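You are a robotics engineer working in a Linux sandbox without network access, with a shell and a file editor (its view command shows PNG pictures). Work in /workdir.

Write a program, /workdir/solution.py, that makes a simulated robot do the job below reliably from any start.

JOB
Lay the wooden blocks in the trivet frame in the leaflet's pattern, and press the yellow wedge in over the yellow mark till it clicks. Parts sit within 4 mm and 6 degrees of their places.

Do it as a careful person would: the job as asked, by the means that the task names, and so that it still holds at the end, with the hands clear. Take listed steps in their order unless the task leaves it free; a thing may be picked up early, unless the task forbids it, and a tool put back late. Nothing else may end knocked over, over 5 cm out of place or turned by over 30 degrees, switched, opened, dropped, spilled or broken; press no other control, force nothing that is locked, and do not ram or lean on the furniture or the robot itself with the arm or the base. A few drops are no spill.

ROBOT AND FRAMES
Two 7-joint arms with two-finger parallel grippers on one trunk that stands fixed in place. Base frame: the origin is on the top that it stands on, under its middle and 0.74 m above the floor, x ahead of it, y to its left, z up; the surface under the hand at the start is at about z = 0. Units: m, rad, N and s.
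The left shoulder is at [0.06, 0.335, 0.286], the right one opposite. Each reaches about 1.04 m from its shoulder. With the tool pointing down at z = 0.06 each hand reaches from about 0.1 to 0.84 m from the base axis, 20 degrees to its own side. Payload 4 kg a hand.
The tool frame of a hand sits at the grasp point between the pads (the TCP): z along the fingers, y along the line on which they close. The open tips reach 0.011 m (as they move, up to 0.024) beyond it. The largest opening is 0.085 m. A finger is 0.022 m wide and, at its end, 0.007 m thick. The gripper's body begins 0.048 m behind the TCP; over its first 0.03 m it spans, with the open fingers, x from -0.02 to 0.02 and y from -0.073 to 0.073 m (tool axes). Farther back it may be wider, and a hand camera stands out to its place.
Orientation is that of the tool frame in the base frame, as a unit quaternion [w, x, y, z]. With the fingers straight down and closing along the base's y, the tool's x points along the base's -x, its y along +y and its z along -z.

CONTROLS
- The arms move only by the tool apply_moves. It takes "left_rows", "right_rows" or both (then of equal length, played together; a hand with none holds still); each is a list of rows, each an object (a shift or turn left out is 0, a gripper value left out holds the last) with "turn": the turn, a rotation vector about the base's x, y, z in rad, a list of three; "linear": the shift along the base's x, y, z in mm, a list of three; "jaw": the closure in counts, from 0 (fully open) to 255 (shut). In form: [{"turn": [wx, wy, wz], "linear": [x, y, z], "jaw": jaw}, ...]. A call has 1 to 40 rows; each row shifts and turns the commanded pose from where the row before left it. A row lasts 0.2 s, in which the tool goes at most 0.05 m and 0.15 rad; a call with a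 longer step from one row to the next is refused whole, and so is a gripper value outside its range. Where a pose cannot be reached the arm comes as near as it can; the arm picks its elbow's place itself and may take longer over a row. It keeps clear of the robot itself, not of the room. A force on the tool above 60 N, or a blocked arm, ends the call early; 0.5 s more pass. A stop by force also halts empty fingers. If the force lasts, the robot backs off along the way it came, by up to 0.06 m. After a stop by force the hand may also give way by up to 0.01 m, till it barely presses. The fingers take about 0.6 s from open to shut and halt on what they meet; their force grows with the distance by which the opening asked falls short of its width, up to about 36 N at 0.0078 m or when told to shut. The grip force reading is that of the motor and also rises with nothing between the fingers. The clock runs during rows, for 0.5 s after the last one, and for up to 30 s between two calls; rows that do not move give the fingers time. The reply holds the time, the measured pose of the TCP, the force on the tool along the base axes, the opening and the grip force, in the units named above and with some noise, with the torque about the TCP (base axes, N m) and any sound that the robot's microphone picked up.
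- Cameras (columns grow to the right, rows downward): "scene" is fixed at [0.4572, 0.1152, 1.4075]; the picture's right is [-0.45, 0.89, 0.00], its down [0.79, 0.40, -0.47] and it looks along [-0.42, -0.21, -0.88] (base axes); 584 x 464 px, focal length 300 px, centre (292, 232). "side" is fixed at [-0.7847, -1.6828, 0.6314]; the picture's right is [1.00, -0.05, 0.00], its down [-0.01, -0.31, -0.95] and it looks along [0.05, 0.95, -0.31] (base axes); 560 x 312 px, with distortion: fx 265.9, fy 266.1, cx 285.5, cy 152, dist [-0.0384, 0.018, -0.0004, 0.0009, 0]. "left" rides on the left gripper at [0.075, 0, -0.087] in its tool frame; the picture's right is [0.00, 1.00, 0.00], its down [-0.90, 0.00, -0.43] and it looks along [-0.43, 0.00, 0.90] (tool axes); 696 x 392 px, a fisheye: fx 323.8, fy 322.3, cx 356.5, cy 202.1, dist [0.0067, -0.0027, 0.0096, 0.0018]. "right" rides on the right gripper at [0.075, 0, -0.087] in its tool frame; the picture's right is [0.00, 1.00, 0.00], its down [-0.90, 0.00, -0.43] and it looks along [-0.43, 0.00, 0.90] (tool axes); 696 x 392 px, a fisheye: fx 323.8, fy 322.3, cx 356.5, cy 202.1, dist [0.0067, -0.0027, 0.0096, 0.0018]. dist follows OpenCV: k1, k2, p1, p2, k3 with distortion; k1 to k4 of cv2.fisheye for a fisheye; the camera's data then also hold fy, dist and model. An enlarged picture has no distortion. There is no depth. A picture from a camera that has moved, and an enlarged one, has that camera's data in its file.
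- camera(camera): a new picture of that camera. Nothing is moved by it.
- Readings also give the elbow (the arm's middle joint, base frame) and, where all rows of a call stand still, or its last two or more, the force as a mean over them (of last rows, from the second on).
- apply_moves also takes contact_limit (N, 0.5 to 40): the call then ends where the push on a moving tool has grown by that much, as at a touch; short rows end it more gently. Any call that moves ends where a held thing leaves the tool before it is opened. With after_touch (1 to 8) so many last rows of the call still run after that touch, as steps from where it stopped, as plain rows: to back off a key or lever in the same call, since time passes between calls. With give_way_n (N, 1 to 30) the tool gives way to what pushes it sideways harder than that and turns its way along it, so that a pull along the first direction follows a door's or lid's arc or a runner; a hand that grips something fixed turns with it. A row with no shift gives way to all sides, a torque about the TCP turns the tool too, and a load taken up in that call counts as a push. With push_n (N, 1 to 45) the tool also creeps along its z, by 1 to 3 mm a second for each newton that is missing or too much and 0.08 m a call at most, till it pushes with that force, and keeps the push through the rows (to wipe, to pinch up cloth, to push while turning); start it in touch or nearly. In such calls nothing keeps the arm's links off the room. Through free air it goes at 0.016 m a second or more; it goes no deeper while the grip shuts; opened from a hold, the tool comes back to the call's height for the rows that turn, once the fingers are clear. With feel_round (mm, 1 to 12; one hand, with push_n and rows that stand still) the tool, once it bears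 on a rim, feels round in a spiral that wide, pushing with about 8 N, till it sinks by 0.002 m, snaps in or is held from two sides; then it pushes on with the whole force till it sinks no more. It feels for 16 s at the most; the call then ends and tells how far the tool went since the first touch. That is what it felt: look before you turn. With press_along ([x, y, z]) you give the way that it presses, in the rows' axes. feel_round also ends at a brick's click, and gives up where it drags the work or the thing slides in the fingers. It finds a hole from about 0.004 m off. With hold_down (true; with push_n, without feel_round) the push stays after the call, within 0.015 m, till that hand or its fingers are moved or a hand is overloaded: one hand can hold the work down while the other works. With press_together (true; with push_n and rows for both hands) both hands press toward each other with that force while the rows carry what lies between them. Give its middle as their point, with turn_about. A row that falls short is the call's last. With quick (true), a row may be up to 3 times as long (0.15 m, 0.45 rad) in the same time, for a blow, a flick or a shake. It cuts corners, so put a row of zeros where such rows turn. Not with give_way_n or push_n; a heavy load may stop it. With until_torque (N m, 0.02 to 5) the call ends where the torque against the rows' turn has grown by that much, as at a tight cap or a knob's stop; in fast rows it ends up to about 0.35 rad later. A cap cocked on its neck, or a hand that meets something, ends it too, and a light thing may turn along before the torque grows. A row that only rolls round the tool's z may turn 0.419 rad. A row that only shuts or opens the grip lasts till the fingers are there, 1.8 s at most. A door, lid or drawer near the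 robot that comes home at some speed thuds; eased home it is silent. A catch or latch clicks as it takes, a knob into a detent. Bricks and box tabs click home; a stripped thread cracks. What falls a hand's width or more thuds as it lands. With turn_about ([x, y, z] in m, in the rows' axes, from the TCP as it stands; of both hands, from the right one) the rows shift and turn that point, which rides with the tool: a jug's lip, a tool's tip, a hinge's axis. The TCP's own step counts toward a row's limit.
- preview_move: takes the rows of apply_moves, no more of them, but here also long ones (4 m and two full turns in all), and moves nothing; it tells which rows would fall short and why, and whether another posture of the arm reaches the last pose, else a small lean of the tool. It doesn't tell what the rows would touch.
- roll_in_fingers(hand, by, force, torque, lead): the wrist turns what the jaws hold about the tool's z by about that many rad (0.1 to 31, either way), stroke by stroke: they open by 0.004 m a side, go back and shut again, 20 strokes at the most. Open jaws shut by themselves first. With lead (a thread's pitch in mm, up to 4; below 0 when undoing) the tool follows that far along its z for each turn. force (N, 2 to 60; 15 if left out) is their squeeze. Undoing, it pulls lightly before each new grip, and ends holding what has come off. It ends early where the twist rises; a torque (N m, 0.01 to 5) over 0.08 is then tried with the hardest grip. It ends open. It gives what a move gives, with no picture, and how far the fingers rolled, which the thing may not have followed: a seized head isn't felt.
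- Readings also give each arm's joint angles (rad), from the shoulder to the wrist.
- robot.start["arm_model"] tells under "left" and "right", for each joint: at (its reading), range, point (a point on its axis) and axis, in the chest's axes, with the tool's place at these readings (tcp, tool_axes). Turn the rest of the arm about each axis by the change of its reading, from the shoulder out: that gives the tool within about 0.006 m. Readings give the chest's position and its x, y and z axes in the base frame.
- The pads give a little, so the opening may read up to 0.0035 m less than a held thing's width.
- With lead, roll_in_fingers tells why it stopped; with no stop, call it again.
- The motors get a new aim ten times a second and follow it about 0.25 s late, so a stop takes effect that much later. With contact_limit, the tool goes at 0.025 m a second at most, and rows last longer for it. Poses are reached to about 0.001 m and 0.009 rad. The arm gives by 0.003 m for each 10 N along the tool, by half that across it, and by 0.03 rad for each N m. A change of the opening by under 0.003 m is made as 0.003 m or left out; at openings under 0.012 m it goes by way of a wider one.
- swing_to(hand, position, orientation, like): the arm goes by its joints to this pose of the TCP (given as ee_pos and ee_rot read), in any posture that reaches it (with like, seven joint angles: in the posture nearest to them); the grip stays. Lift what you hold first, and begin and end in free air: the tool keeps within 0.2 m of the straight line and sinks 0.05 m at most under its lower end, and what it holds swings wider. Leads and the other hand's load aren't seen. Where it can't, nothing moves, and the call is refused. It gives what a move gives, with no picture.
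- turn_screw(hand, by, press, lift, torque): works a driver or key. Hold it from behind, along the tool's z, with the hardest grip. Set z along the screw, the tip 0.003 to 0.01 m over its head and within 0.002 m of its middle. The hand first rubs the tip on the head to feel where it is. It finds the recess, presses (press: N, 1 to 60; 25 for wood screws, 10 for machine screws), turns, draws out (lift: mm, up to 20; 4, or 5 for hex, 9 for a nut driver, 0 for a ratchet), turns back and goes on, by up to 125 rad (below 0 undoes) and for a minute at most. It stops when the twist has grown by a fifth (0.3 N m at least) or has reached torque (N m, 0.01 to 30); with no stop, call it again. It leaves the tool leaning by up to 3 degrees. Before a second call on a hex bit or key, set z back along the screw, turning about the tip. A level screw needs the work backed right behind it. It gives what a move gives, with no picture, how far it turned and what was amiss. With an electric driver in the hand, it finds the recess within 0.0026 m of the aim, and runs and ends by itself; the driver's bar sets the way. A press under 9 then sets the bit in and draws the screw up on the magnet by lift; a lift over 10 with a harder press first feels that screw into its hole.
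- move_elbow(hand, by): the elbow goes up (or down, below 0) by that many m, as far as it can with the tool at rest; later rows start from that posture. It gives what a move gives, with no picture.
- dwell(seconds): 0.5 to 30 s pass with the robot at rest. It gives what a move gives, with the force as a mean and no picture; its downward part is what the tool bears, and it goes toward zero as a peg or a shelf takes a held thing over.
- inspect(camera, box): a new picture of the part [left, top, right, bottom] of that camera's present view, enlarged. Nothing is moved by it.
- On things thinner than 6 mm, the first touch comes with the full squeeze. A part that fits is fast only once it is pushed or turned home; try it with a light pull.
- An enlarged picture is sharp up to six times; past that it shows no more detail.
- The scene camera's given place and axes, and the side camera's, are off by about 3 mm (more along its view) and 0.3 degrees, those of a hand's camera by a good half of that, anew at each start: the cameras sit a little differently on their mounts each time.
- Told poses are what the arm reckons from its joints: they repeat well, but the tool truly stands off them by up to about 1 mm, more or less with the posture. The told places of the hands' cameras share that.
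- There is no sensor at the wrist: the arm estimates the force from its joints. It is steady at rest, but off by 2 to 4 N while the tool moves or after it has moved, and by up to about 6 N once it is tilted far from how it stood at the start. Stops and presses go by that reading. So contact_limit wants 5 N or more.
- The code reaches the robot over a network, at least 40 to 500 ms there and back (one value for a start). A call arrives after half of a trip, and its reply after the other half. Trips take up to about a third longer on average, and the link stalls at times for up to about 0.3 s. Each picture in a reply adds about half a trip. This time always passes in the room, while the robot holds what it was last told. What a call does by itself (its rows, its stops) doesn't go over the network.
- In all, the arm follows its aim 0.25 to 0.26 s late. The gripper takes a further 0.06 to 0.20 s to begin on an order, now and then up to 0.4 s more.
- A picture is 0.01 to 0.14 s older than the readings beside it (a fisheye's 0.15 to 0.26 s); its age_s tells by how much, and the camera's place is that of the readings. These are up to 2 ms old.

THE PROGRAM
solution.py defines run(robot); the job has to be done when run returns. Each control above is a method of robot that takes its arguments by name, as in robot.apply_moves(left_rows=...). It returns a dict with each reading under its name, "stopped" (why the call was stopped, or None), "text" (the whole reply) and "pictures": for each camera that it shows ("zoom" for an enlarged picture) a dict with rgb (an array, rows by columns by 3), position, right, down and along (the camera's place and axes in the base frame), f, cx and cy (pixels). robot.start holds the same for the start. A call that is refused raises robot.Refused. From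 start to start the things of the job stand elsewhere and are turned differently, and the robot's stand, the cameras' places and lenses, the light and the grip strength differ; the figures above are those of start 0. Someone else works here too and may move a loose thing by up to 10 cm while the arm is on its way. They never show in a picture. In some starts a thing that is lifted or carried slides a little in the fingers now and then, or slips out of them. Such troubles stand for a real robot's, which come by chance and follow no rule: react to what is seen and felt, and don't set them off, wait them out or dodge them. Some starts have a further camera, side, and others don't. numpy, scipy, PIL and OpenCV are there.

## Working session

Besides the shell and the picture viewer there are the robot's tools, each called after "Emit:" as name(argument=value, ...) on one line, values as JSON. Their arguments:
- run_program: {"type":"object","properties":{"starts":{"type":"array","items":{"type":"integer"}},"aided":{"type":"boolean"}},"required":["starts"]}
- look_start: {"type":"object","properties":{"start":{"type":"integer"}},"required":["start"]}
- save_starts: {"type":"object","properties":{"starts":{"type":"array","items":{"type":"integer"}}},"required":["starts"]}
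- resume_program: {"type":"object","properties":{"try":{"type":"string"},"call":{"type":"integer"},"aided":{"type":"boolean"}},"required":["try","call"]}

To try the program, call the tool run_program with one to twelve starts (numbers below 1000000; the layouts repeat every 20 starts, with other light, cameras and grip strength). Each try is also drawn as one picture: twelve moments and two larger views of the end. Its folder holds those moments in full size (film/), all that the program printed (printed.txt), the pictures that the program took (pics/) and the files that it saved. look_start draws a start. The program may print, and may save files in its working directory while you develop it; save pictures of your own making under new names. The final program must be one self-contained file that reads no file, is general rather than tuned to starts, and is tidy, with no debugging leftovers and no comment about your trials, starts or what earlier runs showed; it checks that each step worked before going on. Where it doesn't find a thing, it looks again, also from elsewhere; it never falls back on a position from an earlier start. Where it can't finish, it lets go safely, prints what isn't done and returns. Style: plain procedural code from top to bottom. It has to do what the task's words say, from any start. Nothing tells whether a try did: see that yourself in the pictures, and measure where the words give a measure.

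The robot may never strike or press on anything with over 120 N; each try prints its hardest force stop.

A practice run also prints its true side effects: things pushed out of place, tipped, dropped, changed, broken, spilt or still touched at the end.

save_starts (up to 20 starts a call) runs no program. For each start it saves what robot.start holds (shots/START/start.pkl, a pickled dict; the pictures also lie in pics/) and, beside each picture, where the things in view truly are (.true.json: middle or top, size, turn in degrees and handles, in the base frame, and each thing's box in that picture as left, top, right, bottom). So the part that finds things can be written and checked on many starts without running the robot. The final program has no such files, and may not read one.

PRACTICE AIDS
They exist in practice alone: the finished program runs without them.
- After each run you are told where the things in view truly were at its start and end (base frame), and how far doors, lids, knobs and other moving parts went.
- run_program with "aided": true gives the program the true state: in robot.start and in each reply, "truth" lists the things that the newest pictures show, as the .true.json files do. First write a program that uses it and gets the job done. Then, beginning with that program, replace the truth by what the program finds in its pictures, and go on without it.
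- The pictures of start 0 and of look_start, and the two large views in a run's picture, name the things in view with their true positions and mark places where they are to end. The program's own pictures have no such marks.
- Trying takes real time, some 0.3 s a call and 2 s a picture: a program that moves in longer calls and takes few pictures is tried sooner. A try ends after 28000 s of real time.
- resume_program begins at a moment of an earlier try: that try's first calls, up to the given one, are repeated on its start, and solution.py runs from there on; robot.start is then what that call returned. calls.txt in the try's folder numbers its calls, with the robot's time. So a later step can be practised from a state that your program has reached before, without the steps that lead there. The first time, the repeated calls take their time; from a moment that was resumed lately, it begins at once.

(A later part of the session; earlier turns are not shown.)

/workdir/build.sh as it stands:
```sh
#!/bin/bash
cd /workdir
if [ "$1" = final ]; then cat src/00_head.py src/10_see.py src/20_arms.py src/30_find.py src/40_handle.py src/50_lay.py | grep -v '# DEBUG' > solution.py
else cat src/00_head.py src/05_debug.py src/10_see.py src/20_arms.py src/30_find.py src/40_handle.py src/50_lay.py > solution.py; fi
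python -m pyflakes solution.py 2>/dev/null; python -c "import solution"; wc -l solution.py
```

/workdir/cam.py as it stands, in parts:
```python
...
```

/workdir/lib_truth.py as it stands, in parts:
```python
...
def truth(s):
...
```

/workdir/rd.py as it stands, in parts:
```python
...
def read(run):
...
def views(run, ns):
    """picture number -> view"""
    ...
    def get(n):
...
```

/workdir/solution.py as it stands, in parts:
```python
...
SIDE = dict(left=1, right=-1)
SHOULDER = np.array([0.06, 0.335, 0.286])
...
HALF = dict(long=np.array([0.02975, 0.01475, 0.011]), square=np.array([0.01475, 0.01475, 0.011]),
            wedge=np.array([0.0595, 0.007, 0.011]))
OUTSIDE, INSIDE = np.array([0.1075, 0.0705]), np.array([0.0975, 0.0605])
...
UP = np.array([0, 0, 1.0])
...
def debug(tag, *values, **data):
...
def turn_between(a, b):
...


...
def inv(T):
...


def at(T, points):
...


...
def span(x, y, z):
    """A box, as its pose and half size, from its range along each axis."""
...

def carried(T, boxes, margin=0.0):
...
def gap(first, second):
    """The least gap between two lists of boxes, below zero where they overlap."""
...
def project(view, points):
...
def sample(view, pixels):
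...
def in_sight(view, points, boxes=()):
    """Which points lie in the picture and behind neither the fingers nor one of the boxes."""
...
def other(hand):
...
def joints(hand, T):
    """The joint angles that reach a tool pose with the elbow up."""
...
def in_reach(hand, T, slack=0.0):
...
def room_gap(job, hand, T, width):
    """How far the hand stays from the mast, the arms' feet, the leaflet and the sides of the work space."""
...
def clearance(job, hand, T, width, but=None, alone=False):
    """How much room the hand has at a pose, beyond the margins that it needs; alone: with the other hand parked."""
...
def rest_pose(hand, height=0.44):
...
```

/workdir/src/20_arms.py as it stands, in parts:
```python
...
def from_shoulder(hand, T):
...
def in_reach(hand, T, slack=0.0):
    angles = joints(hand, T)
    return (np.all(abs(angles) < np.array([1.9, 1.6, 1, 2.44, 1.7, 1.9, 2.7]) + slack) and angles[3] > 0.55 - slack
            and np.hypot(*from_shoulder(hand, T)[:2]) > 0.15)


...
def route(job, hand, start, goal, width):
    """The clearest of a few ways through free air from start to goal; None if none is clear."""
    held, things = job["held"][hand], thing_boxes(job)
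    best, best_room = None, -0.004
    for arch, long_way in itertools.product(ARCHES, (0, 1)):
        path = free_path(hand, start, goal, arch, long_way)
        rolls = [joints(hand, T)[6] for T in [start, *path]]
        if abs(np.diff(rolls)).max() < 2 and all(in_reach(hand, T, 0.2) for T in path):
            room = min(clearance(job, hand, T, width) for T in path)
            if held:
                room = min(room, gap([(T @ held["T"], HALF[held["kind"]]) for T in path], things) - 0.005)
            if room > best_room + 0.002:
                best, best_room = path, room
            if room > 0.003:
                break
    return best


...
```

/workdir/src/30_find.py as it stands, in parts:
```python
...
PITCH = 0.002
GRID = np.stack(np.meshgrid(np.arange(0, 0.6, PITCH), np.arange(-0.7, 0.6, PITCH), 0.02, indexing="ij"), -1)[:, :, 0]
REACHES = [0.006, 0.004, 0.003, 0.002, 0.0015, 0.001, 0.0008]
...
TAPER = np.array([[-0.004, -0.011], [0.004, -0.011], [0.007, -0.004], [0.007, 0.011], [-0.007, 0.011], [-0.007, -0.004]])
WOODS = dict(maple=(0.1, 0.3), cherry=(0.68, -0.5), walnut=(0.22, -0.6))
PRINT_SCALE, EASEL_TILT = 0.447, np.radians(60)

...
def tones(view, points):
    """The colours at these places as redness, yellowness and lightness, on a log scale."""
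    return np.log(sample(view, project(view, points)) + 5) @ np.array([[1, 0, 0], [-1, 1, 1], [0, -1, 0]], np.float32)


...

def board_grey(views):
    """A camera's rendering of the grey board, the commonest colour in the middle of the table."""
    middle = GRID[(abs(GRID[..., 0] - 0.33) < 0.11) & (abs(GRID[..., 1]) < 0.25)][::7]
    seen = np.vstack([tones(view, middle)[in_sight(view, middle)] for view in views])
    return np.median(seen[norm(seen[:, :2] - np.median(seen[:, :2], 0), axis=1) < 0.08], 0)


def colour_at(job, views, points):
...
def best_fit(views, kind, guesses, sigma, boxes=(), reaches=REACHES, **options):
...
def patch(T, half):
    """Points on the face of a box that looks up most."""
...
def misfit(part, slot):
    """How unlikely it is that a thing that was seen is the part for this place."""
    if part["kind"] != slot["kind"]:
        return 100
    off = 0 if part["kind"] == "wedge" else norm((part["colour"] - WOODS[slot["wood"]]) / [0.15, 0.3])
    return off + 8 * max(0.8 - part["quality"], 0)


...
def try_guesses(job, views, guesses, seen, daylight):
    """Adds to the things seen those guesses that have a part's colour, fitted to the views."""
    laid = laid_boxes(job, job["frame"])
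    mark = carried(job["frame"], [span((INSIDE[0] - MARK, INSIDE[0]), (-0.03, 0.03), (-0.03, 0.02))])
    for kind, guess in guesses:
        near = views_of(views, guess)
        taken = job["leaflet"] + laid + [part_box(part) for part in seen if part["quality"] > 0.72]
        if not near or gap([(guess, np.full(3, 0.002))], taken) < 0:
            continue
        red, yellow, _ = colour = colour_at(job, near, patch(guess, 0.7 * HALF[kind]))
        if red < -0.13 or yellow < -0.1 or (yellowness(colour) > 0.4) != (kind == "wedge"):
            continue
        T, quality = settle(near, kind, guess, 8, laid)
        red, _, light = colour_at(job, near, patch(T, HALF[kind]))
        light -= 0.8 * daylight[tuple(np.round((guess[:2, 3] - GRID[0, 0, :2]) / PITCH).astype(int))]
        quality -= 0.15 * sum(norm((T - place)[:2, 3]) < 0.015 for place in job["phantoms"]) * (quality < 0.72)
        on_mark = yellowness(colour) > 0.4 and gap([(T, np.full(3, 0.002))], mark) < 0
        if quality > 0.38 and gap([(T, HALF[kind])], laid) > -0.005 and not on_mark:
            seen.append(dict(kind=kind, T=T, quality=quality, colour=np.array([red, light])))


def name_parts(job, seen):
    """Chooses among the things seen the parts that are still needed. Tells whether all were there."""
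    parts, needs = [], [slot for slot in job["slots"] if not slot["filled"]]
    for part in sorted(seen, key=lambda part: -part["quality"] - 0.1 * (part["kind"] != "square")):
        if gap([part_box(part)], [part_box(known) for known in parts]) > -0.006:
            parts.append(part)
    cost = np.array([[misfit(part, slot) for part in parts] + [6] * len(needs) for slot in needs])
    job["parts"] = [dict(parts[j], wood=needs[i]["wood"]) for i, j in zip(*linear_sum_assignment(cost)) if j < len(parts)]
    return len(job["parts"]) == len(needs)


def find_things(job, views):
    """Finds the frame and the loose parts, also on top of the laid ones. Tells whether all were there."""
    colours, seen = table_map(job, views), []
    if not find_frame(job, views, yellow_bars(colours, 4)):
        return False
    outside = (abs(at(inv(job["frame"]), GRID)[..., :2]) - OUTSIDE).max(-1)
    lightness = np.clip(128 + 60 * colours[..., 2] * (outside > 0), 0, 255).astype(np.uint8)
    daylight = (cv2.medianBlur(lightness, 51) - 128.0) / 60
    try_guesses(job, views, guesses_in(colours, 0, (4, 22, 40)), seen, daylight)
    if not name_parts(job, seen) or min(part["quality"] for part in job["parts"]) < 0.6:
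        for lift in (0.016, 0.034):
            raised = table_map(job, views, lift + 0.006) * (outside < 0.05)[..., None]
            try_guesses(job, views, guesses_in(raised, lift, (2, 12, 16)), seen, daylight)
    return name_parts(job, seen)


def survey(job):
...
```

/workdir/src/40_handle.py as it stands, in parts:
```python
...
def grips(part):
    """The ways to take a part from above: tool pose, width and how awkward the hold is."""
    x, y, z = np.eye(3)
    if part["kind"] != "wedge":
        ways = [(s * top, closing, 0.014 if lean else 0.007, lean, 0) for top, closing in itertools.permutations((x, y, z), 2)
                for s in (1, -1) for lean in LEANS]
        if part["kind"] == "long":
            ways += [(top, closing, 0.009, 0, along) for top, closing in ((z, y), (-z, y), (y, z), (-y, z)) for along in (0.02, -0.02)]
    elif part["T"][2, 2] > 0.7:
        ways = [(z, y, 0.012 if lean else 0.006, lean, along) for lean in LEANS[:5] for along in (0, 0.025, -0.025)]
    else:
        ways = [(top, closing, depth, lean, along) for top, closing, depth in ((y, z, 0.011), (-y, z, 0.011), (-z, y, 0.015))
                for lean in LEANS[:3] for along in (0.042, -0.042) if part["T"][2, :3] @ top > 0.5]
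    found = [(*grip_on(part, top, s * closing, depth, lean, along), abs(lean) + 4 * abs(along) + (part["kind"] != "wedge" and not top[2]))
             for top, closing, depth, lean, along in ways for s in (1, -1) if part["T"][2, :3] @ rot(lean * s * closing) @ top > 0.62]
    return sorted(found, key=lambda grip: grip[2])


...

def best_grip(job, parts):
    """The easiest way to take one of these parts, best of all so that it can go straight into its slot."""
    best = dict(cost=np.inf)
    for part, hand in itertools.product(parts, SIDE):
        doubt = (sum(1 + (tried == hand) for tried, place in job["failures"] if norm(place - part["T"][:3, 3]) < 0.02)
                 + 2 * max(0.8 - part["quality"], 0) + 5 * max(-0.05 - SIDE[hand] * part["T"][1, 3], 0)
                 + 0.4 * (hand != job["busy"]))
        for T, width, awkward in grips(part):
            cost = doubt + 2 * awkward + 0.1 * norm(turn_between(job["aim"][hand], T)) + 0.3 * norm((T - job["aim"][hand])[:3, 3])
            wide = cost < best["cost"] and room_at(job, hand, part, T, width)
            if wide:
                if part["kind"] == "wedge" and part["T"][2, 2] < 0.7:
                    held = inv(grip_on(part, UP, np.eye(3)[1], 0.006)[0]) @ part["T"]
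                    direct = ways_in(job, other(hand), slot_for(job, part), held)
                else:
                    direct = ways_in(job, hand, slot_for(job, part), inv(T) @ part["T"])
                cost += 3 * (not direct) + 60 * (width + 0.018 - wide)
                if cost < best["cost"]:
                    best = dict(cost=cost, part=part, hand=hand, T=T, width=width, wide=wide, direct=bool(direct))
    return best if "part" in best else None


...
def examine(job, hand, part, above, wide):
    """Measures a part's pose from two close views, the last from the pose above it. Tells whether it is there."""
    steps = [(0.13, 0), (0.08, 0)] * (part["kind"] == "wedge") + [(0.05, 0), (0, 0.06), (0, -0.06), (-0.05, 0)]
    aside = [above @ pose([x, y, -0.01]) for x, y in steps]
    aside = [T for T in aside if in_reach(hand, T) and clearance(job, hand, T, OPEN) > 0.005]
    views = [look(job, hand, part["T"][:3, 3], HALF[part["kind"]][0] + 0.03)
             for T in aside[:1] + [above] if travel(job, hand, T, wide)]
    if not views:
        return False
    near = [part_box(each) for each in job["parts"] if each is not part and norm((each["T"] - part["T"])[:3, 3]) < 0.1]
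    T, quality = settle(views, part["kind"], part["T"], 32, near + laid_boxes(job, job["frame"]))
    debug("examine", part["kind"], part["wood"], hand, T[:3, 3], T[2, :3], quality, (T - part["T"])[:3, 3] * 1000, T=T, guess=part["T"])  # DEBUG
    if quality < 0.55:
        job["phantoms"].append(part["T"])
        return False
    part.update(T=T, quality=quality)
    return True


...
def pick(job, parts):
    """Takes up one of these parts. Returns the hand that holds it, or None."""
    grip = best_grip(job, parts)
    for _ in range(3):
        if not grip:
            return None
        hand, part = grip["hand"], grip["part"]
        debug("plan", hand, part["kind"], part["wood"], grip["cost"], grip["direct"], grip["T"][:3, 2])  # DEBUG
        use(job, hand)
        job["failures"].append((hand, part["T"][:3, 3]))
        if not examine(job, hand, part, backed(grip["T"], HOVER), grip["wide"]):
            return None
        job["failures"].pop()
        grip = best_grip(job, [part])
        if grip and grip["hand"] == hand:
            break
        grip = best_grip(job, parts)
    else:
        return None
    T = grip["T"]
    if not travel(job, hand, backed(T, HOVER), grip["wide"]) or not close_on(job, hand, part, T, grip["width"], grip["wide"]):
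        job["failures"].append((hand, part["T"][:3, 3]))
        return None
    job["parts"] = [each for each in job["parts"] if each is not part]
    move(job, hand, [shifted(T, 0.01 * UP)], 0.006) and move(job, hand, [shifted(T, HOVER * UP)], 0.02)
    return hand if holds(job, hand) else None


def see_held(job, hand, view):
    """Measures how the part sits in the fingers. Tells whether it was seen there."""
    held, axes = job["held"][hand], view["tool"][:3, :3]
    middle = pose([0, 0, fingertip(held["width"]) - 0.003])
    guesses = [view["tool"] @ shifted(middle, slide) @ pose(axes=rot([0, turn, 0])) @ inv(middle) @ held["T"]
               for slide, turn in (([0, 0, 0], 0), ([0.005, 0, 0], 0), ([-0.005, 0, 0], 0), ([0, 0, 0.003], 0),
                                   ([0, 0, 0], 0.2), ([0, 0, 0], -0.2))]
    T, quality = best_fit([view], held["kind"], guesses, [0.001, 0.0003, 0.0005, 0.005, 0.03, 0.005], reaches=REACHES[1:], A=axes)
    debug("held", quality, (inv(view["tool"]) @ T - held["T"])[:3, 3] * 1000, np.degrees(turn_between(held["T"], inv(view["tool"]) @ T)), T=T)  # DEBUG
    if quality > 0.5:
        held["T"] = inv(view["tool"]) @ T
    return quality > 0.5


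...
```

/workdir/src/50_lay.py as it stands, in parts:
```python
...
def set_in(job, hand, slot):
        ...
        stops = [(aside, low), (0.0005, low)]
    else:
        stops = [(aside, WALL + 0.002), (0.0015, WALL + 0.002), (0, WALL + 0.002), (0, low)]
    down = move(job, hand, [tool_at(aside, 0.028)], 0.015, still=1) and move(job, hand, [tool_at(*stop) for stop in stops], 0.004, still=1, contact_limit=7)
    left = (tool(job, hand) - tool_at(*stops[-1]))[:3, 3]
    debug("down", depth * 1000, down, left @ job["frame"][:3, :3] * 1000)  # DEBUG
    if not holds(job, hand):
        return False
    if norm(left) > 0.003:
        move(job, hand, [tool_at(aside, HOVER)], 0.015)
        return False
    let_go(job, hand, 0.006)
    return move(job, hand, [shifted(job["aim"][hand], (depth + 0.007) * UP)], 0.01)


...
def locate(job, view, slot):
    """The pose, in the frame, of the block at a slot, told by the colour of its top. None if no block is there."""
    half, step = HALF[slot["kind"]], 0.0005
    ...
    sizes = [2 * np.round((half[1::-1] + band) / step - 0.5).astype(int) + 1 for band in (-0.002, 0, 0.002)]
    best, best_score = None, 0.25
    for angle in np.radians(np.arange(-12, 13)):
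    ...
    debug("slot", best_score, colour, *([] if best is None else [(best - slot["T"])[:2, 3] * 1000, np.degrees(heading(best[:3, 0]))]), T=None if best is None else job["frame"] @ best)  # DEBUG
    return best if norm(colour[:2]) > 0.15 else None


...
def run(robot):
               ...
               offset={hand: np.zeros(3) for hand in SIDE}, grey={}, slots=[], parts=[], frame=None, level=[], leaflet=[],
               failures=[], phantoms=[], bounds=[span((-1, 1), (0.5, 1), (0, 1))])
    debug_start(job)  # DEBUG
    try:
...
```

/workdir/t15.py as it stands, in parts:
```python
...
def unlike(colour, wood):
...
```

```bash
cd /workdir && sed -n 40,62p runs/016_start22/log.txt | cut -c1-170; echo; sed -n 170,192p runs/016_start35/log.txt | cut -c1-170; echo; sed -n 194,208p runs/016_start25/log.txt | cut -c1-170
cat > t16.py <<'EOF'
from solution import *
from rd import *
import zlib,pickle,sys
np.set_printoptions(precision=3,suppress=True,linewidth=150)
for run in sys.argv[1:]:
    D=read(run); st=None
    for d in D:
        if d['tag']=='state': st=pickle.loads(zlib.decompress(d['state']))
        if d['tag']=='noroute' and st and abs(d['goal'][1,3]-.46)>.001:
            job=dict(st,parts=d['parts'])
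            for hand in SIDE:
                if in_reach(hand,d['start'],.3):
                    job['aim']={other(hand):rest_pose(other(hand))}
                    print(run,d['n'],hand,[(joints(hand,T),round(clearance(job,hand,T,0),3),round(room_gap(job,hand,T,0),3)) for T in (d['start'],d['goal'])])
EOF
python t16.py 016_start22 016_start25 016_start35
```

```text
226 p27 held 0.817 [-1.0 -0.2 2.9] [0.056 -0.231 -0.122]
232 p27 aside [0.360 -0.100 0.020]
234 p27 state 3 233.50
234 p27 plan left square maple 0.321 True [-0.003 0.005 -1.000]
238 p29 examine square maple left [0.362 -0.100 0.023] [0.000 0.000 1.000] 0.855 [1.6 -0.1 3.0]
244 p29 grip 0.03 [0.798 0.067 0.492]
250 p30 held 0.755 [0.186 0.038 -0.240] [0.0 1.0 -0.0]
250 p30 frame 0.784 [0.857 -0.320 -0.560] [-0.091 0.061 0.150]
254 p30 down 7.1 True [-0.297 -0.875 0.425]
261 p30 push True [-1.0 -0.8 2.3] 0
263 p30 noroute left [0.242 -0.256 0.076] [0.252 -0.277 0.116]
263 p31 frame 0.761 [-0.029 -0.031 0.211] [0.026 0.073 0.033]
263 p31 slot 0.593 [0.193 0.400 0.026] [2.5 -1.0] 1
267 p31 push True [-0.0 -1.0 1.1] 0
269 p31 noroute left [0.244 -0.257 0.076] [0.252 -0.277 0.116]
269 p32 frame 0.767 [0.056 0.110 0.226] [0.024 0.065 0.015]
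269 p32 slot 0.567 [0.195 0.398 0.017] [1.0 -1.0] 1
269 p32 state 4 268.70
269 p32 plan left long cherry 0.219 True [0.000 0.000 -1.000]
276 p34 examine long cherry left [0.395 0.116 0.022] [0.000 -0.000 1.000] 0.798 [0.237 -0.581 0.144]
282 p34 grip 0.06 [1.8 0.3 0.7]
291 p35 held 0.863 [1.1 0.0 -0.6] [0.2 -1.8 -0.2]
291 p35 frame 0.833 [-0.977 0.203 0.594] [0.033 -0.075 -0.184]

826 p128 frame 0.79 [0.755 0.488 -0.080] [-0.006 -0.008 0.015]
829 p128 down 6.84 True [-1.4 -1.3 0.7]
836 p128 push True [-1.1 -0.8 0.6] 0
839 p129 frame 0.869 [-1.0 -0.5 0.4] [-0.072 0.035 -0.036]
839 p129 slot 0.59 [0.144 0.301 0.235] [0.500 -1.000] 0
839 p129 state 10 838.80
839 p129 plan left square cherry 3.85 False [-0.295 0.019 -0.955]
847 p131 examine square cherry left [0.250 0.310 0.020] [0.000 -0.000 1.000] 0.846 [-1.3 1.1 -1.0]
847 p131 plan right square cherry 1.94 True [0.000 -0.000 -1.000]
859 p133 examine square cherry right [0.250 0.311 0.021] [0.000 0.000 1.000] 0.846 [-0.041 0.412 0.850]
859 p133 plan left square cherry 4.27 False [-0.295 0.023 -0.955]
859 p133 noroute right [0.250 0.310 0.098] [0.360 -0.330 0.440]
866 p133 reply right None ['right hand out of reach, approached as far as the arm can: row 3 (row 3: the arm would meet the other arm; short by 0.009 m and 0.0 rad)']
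866 p133 noroute right [0.251 0.309 0.170] [0.360 -0.330 0.440]
877 p135 examine square cherry left [0.250 0.310 0.021] [-0.000 0.000 1.000] 0.826 [0.434 -0.599 -0.410]
882 p135 grip 0.03 [-0.1 -1.1 0.1]
888 p136 held 0.909 [-0.1 -0.1 3.1] [0.003 0.562 -0.020]
893 p136 aside [0.379 0.059 0.018]
894 p136 state 10 894.40
894 p136 plan left square cherry 0.0466 True [-0.004 0.004 -1.000]
898 p138 examine square cherry left [0.382 0.058 0.020] [-0.000 0.000 1.000] 0.802 [2.2 -0.9 2.0]
903 p138 grip 0.0296 [0.495 -0.804 0.239]
909 p139 held 0.803 [0.091 0.345 -0.217] [0.0 1.0 0.0]

995 p125 frame 0.826 [0.277 -0.320 -0.214] [-0.001 -0.068 -0.095]
995 p125 slot 0.664 [0.129 0.344 0.573] [1.5 -2.0] 0
1001 p125 push True [0.321 0.505 -0.683] 0
1004 p126 frame 0.825 [-0.254 0.217 -0.002] [-0.025 -0.023 0.028]
1004 p126 slot 0.691 [0.129 0.349 0.572] [0.0 -1.5] 0
1004 p126 state 12 1004.10
1004 p126 plan left long cherry 1.98 True [-0.000 0.000 -1.000]
1015 p127 noroute left [0.319 -0.241 0.103] [0.294 -0.296 0.093]
1015 p127 examine long cherry left [0.297 -0.295 0.021] [0.000 -0.000 1.000] 0.849 [2.1 0.8 1.0]
1015 p127 noroute left [0.319 -0.241 0.103] [0.297 -0.295 0.094]
1015 p127 FAILED step
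1015 p127 noroute left [0.319 -0.241 0.103] [0.310 0.460 0.310]
1042 p134 survey 7 3 [0.283 -0.129 0.017]
1042 p134 state 12 1041.60
1042 p134 plan right long cherry 5.18 False [-0.118 -0.271 -0.955]
016_start22 30 left [(array([ 1.272,  0.943,  0.   ,  1.115, -0.   ,  1.082, -1.69 ]), np.float64(0.008), np.float64(0.092)), (array([ 1.267,  0.958,  0.   ,  0.945, -0.   ,  1.238, -1.686]), np.float64(-0.004), np.float64(0.093))]
016_start22 30 right [(array([0.41 , 0.286, 0.   , 2.598, 0.004, 0.258, 0.005]), np.float64(0.008), np.float64(0.092)), (array([0.294, 0.126, 0.   , 2.528, 0.002, 0.488, 0.123]), np.float64(0.048), np.float64(0.093))]
016_start22 31 left [(array([ 1.269,  0.947,  0.   ,  1.106, -0.002,  1.088, -1.688]), np.float64(0.008), np.float64(0.093)), (array([ 1.267,  0.959,  0.   ,  0.943, -0.002,  1.24 , -1.685]), np.float64(-0.004), np.float64(0.093))]
016_start22 31 right [(array([0.401, 0.287, 0.   , 2.594, 0.   , 0.262, 0.018]), np.float64(0.008), np.float64(0.093)), (array([0.292, 0.127, 0.   , 2.526, 0.001, 0.49 , 0.127]), np.float64(0.048), np.float64(0.093))]
016_start25 127 left [(array([ 1.149,  0.945,  0.   ,  1.017, -0.   ,  1.179, -0.734]), np.float64(0.009), np.float64(0.169)), (array([ 1.215,  1.076,  0.   ,  0.764, -0.   ,  1.302, -0.8  ]), np.float64(0.002), np.float64(0.132))]
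016_start25 127 right [(array([ 0.348,  0.299,  0.   ,  2.341, -0.   ,  0.501, -0.763]), np.float64(0.035), np.float64(0.169)), (array([ 0.164,  0.273,  0.   ,  2.463, -0.   ,  0.406, -0.579]), np.float64(0.036), np.float64(0.132))]
016_start25 127 left [(array([ 1.149,  0.945,  0.   ,  1.017, -0.   ,  1.179, -0.734]), np.float64(0.009), np.float64(0.169)), (array([ 1.212,  1.075,  0.   ,  0.762,  0.   ,  1.304, -0.806]), np.float64(0.001), np.float64(0.135))]
016_start25 127 right [(array([ 0.348,  0.299,  0.   ,  2.341, -0.   ,  0.501, -0.763]), np.float64(0.035), np.float64(0.169)), (array([ 0.166,  0.273,  0.   ,  2.455, -0.   ,  0.414, -0.572]), np.float64(0.036), np.float64(0.135))]
016_start35 133 left [(array([ 0.129,  0.181,  0.   ,  2.584, -0.   ,  0.377, -1.638]), np.float64(0.04), np.float64(0.08)), (array([ 1.147,  1.005,  0.   ,  0.   ,  0.   ,  2.137, -2.718]), np.float64(-0.084), np.float64(0.19))]
016_start35 133 right [(array([1.285, 1.069, 0.   , 0.762, 0.   , 1.311, 0.224]), np.float64(-0.002), np.float64(0.08)), (array([ 0.017, -0.027,  0.   ,  1.461, -0.   ,  1.708,  1.554]), np.float64(0.178), np.float64(0.19))]
016_start35 133 left [(array([ 0.137, -0.06 ,  0.   ,  2.436,  0.004,  0.767, -1.652]), np.float64(0.069), np.float64(0.081)), (array([ 1.147,  1.005,  0.   ,  0.   ,  0.   ,  2.137, -2.718]), np.float64(-0.084), np.float64(0.19))]
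016_start35 133 right [(array([ 1.283,  1.018,  0.   ,  0.639, -0.001,  1.481,  0.229]), np.float64(-0.003), np.float64(0.081)), (array([ 0.017, -0.027,  0.   ,  1.461, -0.   ,  1.708,  1.554]), np.float64(0.178), np.float64(0.19))]
```

```bash
cd /workdir && cp -r src src_bak_016 && python - <<'EOF'
import re
def sub(f,a,b,n=1):
    s=open('src/'+f).read(); assert s.count(a)>=1,(f,a); open('src/'+f,'w').write(s.replace(a,b,n))
# colours
sub('30_find.py','WOODS = dict(maple=(0.1, 0.3), cherry=(0.68, -0.5), walnut=(0.22, -0.6))',
 'WOODS = dict(maple=(1.5, 1.27, 0.88), cherry=(0.95, 0.39, 0.25), walnut=(0.42, 0.31, 0.26))\nTONES = np.array([[1, 0, 0], [-1, 1, 1], [0, -1, 0]], np.float32)')
sub('30_find.py','@ np.array([[1, 0, 0], [-1, 1, 1], [0, -1, 0]], np.float32)','@ TONES')
sub('30_find.py','def board_grey(views):','''def unlike(colour):
    """How far a colour lies from that of each wood, allowing for shade and glare."""
    shade, glare = np.meshgrid(np.linspace(-1, 1, 41), np.linspace(0, 1, 41))
    found = {}
    for wood, rgb in WOODS.items():
        light = (np.exp(shade)[..., None] * rgb) ** 2.2 + glare[..., None] ** 2.2
        off = (np.log(light) / 2.2 @ TONES - colour) / [0.07, 0.06, 0.1]
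        found[wood] = np.sqrt(np.min((off ** 2).sum(-1) + (shade / 0.35) ** 2 + (glare / 0.4) ** 2))
    return found


def board_grey(views):''')
sub('30_find.py','''    off = 0 if part["kind"] == "wedge" else norm((part["colour"] - WOODS[slot["wood"]]) / [0.15, 0.3])
''','''    off = 0 if part["kind"] == "wedge" else 2 * part["unlike"][slot["wood"]] - 1.5 * min(part["unlike"].values())
''')
sub('30_find.py','''        red, _, light = colour_at(job, near, patch(T, HALF[kind]))
        light -= 0.8 * daylight[tuple(np.round((guess[:2, 3] - GRID[0, 0, :2]) / PITCH).astype(int))]
''','''        shade = daylight[tuple(np.round((guess[:2, 3] - GRID[0, 0, :2]) / PITCH).astype(int))]
        colours = [known for place, known in job["colours"] if norm((T - place)[:3, 3]) < 0.01]
        colours = colours or [colour_at(job, near, patch(T, HALF[kind])) - [0, 0, 0.6 * shade]]
''')
sub('30_find.py','''        if quality > 0.38 and gap([(T, HALF[kind])], laid) > -0.005 and not on_mark:
            seen.append(dict(kind=kind, T=T, quality=quality, colour=np.array([red, light])))''',
'''        if quality > 0.38 and gap([(T, HALF[kind])], laid + floor + job["leaflet"]) > -0.005 and not on_mark:
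            seen.append(dict(kind=kind, T=T, quality=quality, unlike=unlike(colours[-1])))''')
sub('30_find.py','''    for kind, guess in guesses:
        near''','''    floor = carried(job["frame"], [span(INSIDE[0] * np.r_[-1, 1], INSIDE[1] * np.r_[-1, 1], (-0.05, -0.001))])
    for kind, guess in guesses:
        near''')
sub('30_find.py','''    """Chooses among the things seen the parts that are still needed. Tells whether all were there."""''',
'''    """Chooses among the things seen the parts that are still needed. Returns the worst misfit."""''')
sub('30_find.py','''+ [6] * len(needs) for slot in needs])
    job["parts"] = [dict(parts[j], wood=needs[i]["wood"]) for i, j in zip(*linear_sum_assignment(cost)) if j < len(parts)]
    return len(job["parts"]) == len(needs)''','''+ [ABSENT] * len(needs) for slot in needs])
    pairs = linear_sum_assignment(cost)
    job["parts"] = [dict(parts[j], wood=needs[i]["wood"]) for i, j in zip(*pairs) if j < len(parts)]
    return cost[pairs].max()''')
sub('30_find.py','''    if not name_parts(job, seen) or min(part["quality"] for part in job["parts"]) < 0.6:''','''    if name_parts(job, seen) > DOUBTFUL:''')
sub('30_find.py','''    return name_parts(job, seen)

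''','''    return name_parts(job, seen) < ABSENT

''')
sub('30_find.py','PRINT_SCALE, EASEL','DOUBTFUL, ABSENT = 2.3, 5.5\nPRINT_SCALE, EASEL')
sub('50_lay.py','failures=[], phantoms=[],','failures=[], phantoms=[], colours=[],')
# reach
sub('20_arms.py','''    angles = joints(hand, T)
    return (np.all(abs(angles) < np.array([1.9, 1.6, 1, 2.44, 1.7, 1.9, 2.7]) + slack) and angles[3] > 0.55 - slack
            and np.hypot(*from_shoulder(hand, T)[:2]) > 0.15)''','''    """Whether the arm takes this pose at ease and without crossing to where the other one is parked."""
    angles, wrist = joints(hand, T), from_shoulder(hand, T)
    return (np.all(abs(angles) < np.array([1.9, 1.6, 1, 2.44, 1.7, 1.9, 2.7]) + slack) and angles[3] > 0.55 - slack
            and np.hypot(*wrist[:2]) > 0.15 and SIDE[hand] * wrist[1] + SHOULDER[1] > -0.22 - 0.4 * slack)''')
sub('20_arms.py','best, best_room = None, -0.004','best, best_room = None, min(clearance(job, hand, start, width), 0) - 0.004')
# grips
sub('40_handle.py','0.014 if lean else 0.007','0.014 if lean else 0.0095')
sub('40_handle.py','ways += [(top, closing, 0.009, 0, along)','ways += [(top, closing, 0.0105, 0, along)')
sub('40_handle.py','def best_grip(job, parts):','def best_grip(job, parts, hands=SIDE):')
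sub('40_handle.py','itertools.product(parts, SIDE):','itertools.product(parts, hands):')
sub('40_handle.py','''        grip = best_grip(job, [part])
        if grip and grip["hand"] == hand:
            break''','''        grip = best_grip(job, [part], [hand])
        if grip:
            break''')
sub('40_handle.py','''    if quality < 0.55:
        job["phantoms"].append(part["T"])
        return False
    part.update(T=T, quality=quality)
    return True''','''    if quality < (0.45 if part["kind"] == "wedge" else 0.55):
        job["phantoms"].append(part["T"])
        return False
    part.update(T=T, quality=quality)
    if part["kind"] == "wedge" or any(norm((T - place)[:3, 3]) < 0.01 for place, _ in job["colours"]):
        return True
    colour = colour_at(job, views, patch(T, HALF[part["kind"]]))
    off = unlike(colour)
    debug("colour", colour, np.array(list(off.values())))  # DEBUG
    if off[part["wood"]] > min(off.values()) + 0.3:
        job["colours"].append((T, colour))
        return False
    return True''')
sub('40_handle.py','''([0, 0, 0], 0.2), ([0, 0, 0], -0.2))]
    T, quality = best_fit([view], held["kind"], guesses, [0.001, 0.0003, 0.0005, 0.005, 0.03, 0.005], reaches=REACHES[1:], A=axes)
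''','''([0, 0, 0], 0.3), ([0, 0, 0], -0.3))]
    sigma = [0.001, 0.0003, 0.0005, 0.005, 0.03, 0.005]
    T, quality = best_fit([view], held["kind"], guesses[:1], sigma, reaches=REACHES[1:], A=axes)
    slid, better = best_fit([view], held["kind"], guesses[1:], sigma, reaches=REACHES[1:], A=axes)
    debug("slid", better - quality, (inv(view["tool"]) @ slid - held["T"])[:3, 3] * 1000, np.degrees(turn_between(held["T"], inv(view["tool"]) @ slid))[1])  # DEBUG
    if better > quality + 0.1:
        T, quality = slid, better
''')
sub('50_lay.py','if norm(left) > 0.003:','if left[2] > 0.003 or norm(left) > 0.006:')
sub('50_lay.py','return best if norm(colour[:2]) > 0.15 else None','return best if unlike(colour)[slot["wood"]] < 5 else None')
sub('50_lay.py','best, best_score = None, 0.25','best, best_score = None, 0.2')
EOF
./build.sh
cat > t17.py <<'EOF'
"""re-runs the finder on each survey of the given runs"""
from solution import *
from rd import *; from lib_truth import truth
import sys,re,zlib,pickle,time,solution
from multiprocessing import Pool
cv2.setNumThreads(1); np.set_printoptions(precision=3,suppress=True,linewidth=150)
def one(a):
    run,k=a; D,get=views(run,globals()); s=int(re.search(r'start(\d+)',run).group(1))%20
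    d=[d for d in D if d['tag']=='survey'][k]; st=[pickle.loads(zlib.decompress(e['state'])) for e in D if e['tag']=='state' and e['n']>=d['n']]
    st=(st or [pickle.loads(zlib.decompress(e['state'])) for e in D if e['tag']=='state'][-1:])[0]
    nv=int([l.split()[3] for l in open(f'runs/{run}/log.txt') if ' survey ' in l][k]); V=[]; n=d['n']
    while len(V)<nv:
        if 'dist' in get(n): V.append(get(n))
        n-=1
    job=dict(st,colours=[],phantoms=[],slots=d['slots'],frame=None if k==0 else d['frame']); t=time.time(); log=[]
    old=solution.name_parts
    def np_(job,seen): r=old(job,seen); log.append(round(float(r),1)); return r
    solution.name_parts=np_
    ok=find_things(job,V); solution.name_parts=old; out=f"{run} {k} t{time.time()-t:.0f} {ok} {log}"
    for p in job['parts']:
        x=min(truth(s),key=lambda x:norm(p['T'][:3,3]-x['centre'])); e=norm(p['T'][:3,3]-x['centre'])
        good=e<.008 and p['kind'] in x['name'] and (p['wood'] in x['name'] or p['kind']=='wedge')
        same=any(norm((p['T']-o['T'])[:3,3])<.006 and o['wood']==p['wood'] for o in d['parts'])
        if not good and (k==0 or not same): out+=f" | {p['kind']} {p['wood']} {p['T'][:3,3]} q{p['quality']:.2f} {np.array(list(p['unlike'].values())).round(1)}"
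    return out
if __name__=='__main__':
    jobs=[]
    for a in sys.argv[1:]:
        run,_,ks=a.partition(':'); n=sum(' survey ' in l for l in open(f'runs/{run}/log.txt'))
        jobs+=[(run,k) for k in (map(int,ks.split(',')) if ks else range(n))]
    for r in Pool(3).imap(one,jobs): print(r,flush=True)
EOF
nproc; python t17.py 016_start20:0,1,4,5,6,7,8 016_start22 016_start25:0,2,4,6,8 016_start35:0,2,4,6 016_start36 014_start9:0 014_start13:0 011_start12:0
```

```text
1442 solution.py
2
016_start20 0 t17 True [1.3, 1.3]
016_start20 1 t18 True [1.4, 1.4]
016_start20 4 t17 True [1.5, 1.5]
016_start20 5 t38 True [4.1, 1.3] | long walnut [0.325 0.018 0.056] q0.73 [5.6 3.2 0.3]
016_start20 6 t36 True [2.8, 1.2] | long maple [ 0.293 -0.042  0.057] q0.83 [2.5 6.2 5.2]
016_start20 7 t34 True [5.2, 1.2] | long maple [ 0.293 -0.042  0.058] q0.84 [2.5 6.3 5.3]
016_start20 8 t30 True [4.5, 1.3] | long maple [ 0.293 -0.042  0.057] q0.84 [2.6 6.5 5.4]
016_start22 0 t16 True [1.1, 1.1] | square cherry [0.301 0.046 0.012] q0.86 [9.7 0.7 8.2]
016_start25 0 t19 True [2.1, 2.1] | long maple [ 0.503 -0.075  0.023] q0.65 [1.2 5.8 4.7]
016_start25 2 t17 True [2.0, 2.0] | long maple [ 0.503 -0.075  0.023] q0.62 [1.2 5.8 4.8]
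016_start25 4 t17 True [2.1, 2.1]
016_start25 6 t17 True [2.2, 2.2]
016_start25 8 t12 True [1.2, 1.2]
016_start35 0 t12 True [1.3, 1.3] | long walnut [0.434 0.017 0.013] q0.83 [4.4 3.2 1. ]
016_start35 2 t30 True [5.5, 1.6] | long walnut [0.242 0.013 0.044] q0.78 [4.3 2.5 1.1] | wedge yellow [0.307 0.001 0.046] q0.82 [ 9.  12.3 12.5]
016_start35 4 t30 True [5.5, 1.2] | long walnut [0.234 0.015 0.027] q0.84 [4.3 2.7 0.9] | long maple [0.381 0.06  0.021] q0.73 [0.7 6.3 5.8] | long walnut [0.154 0.042 0.046] q0.79 [4.9 2.7 0.7]
016_start35 6 t30 True [5.5, 1.4] | square maple [0.364 0.003 0.044] q0.73 [0.3 6.9 6.4] | long walnut [0.24  0.016 0.04 ] q0.82 [4.  2.5 1.1]
016_start36 0 t31 True [3.1, 3.1]
016_start36 1 t14 True [1.5, 1.5]
016_start36 2 t14 True [1.3, 1.3]
016_start36 3 t15 True [1.3, 1.3]
016_start36 4 t13 True [1.6, 1.6]
016_start36 5 t15 True [1.3, 1.3]
016_start36 6 t15 True [1.3, 1.3]
016_start36 7 t15 True [1.4, 1.4]
016_start36 8 t14 True [1.5, 1.5]
016_start36 9 t14 True [1.2, 1.2]
016_start36 10 t13 True [1.1, 1.1]
016_start36 11 t13 True [1.2, 1.2]
016_start36 12 t13 True [1.2, 1.2]
016_start36 13 t13 True [1.1, 1.1]
014_start9 0 t10 True [1.3, 1.3]
014_start13 0 t10 True [1.5, 1.5]multiprocessing.pool.RemoteTraceback: 
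"""
Traceback (most recent call last):
  File "/workdir/t17.py", line 10, in one
    st=(st or [pickle.loads(zlib.decompress(e['state'])) for e in D if e['tag']=='state'][-1:])[0]
       ~~~~~~~~~~~~~~~~~~~~~~~~~~~~~~~~~~~~~~~~~~~~~~~~~~~~~~~~~~~~~~~~~~~~~~~~~~~~~~~~~~~~~~~~^^^
IndexError: list index out of range
"""

The above exception was the direct cause of the following exception:

Traceback (most recent call last):
  File "/workdir/t17.py", line 31, in <module>
    for r in Pool(3).imap(one,jobs): print(r,flush=True)
             ~~~~~~~~~~~~^^^^^^^^^^
IndexError: list index out of range
```

```bash
cd /workdir && cat > t18.py <<'EOF'
"""t18.py RUN K: reruns the finder on survey K and draws old (red) and new (green) parts on the table map"""
from solution import *
from rd import *; from mont import mont
import sys,re,zlib,pickle,solution
from PIL import Image
np.set_printoptions(precision=3,suppress=True,linewidth=150)
ims=[]
for a in sys.argv[1:]:
    run,k=a.split(':'); k=int(k); D,get=views(run,globals())
    d=[d for d in D if d['tag']=='survey'][k]; S=[e for e in D if e['tag']=='state']
    st=pickle.loads(zlib.decompress(([e for e in S if e['n']>=d['n']] or S[-1:])[0]['state']))
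    nv=int([l.split()[3] for l in open(f'runs/{run}/log.txt') if ' survey ' in l][k]); V=[]; n=d['n']
    while len(V)<nv:
        if 'dist' in get(n): V.append(get(n))
        n-=1
    job=dict(st,colours=[],phantoms=[],slots=d['slots'],frame=None if k==0 else d['frame'])
    find_things(job,V)
    tot=0;w=1e-9;pl=GRID+.012*UP
    for v in V:
        sh=(np.minimum(ndimage.distance_transform_edt(in_sight(v,pl))/15,1)*np.exp(-25*norm(pl[...,:2]-v['eye'][:2],axis=2)/v['eye'][2]))[...,None]
        tot=tot+sh*sample(v,project(v,pl)); w=w+sh*1.0
    im=cv2.resize((tot/(w-1e-9+1e-30)).clip(0,255).astype(np.uint8),None,fx=2,fy=2)
    for P,c in((d['parts'],(255,0,0)),(job['parts'],(0,255,0))):
        for p in P:
            o=[q for q in (job['parts'] if P is d['parts'] else d['parts']) if norm((p['T']-q['T'])[:3,3])<.006 and q['wood']==p['wood']]
            if not o: print(a,'old' if P is d['parts'] else 'new',p['kind'],p['wood'],p['T'][:3,3],p['T'][2,:3],round(p['quality'],2))
            pts=(at(p['T'],np.array([[1,1,1],[1,-1,1],[-1,-1,1],[-1,1,1]])*HALF[p['kind']])[:,:2]-GRID[0,0,:2])/PITCH*2
            cv2.polylines(im,[pts[:,::-1].round().astype(np.int32)],True,c if not o else (0,0,255),1)
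    ims.append(im[::-1,::-1][:520,100:1150])
Image.fromarray(np.vstack(ims)).save('/tmp/a.png')
EOF
python t18.py 016_start25:0 016_start35:2 016_start35:4
```

```text
016_start25:0 old long maple [ 0.393 -0.511  0.02 ] [-0. -0.  1.] 0.65
016_start25:0 new long maple [ 0.503 -0.075  0.023] [-0.253 -0.43   0.867] 0.65
016_start35:2 old long walnut [0.235 0.016 0.012] [-0.132  0.154  0.979] 0.91
016_start35:2 old wedge yellow [ 0.294 -0.158  0.019] [ 0. -1. -0.] 0.79
016_start35:2 new long walnut [0.242 0.013 0.044] [0.078 0.101 0.992] 0.78
016_start35:2 new wedge yellow [0.307 0.001 0.046] [ 0. -0.  1.] 0.82
016_start35:4 old long walnut [0.381 0.06  0.021] [ 0.023 -0.018  1.   ] 0.73
016_start35:4 old long maple [ 0.506 -0.235  0.01 ] [ 0.054 -0.45   0.891] 0.7
016_start35:4 old long walnut [ 0.268 -0.292  0.019] [ 0. -0.  1.] 0.81
016_start35:4 new long walnut [0.234 0.015 0.027] [ 0. -0.  1.] 0.84
016_start35:4 new long maple [0.381 0.06  0.021] [ 0.023 -0.018  1.   ] 0.73
016_start35:4 new long walnut [0.154 0.042 0.046] [-0.  0.  1.] 0.79
```

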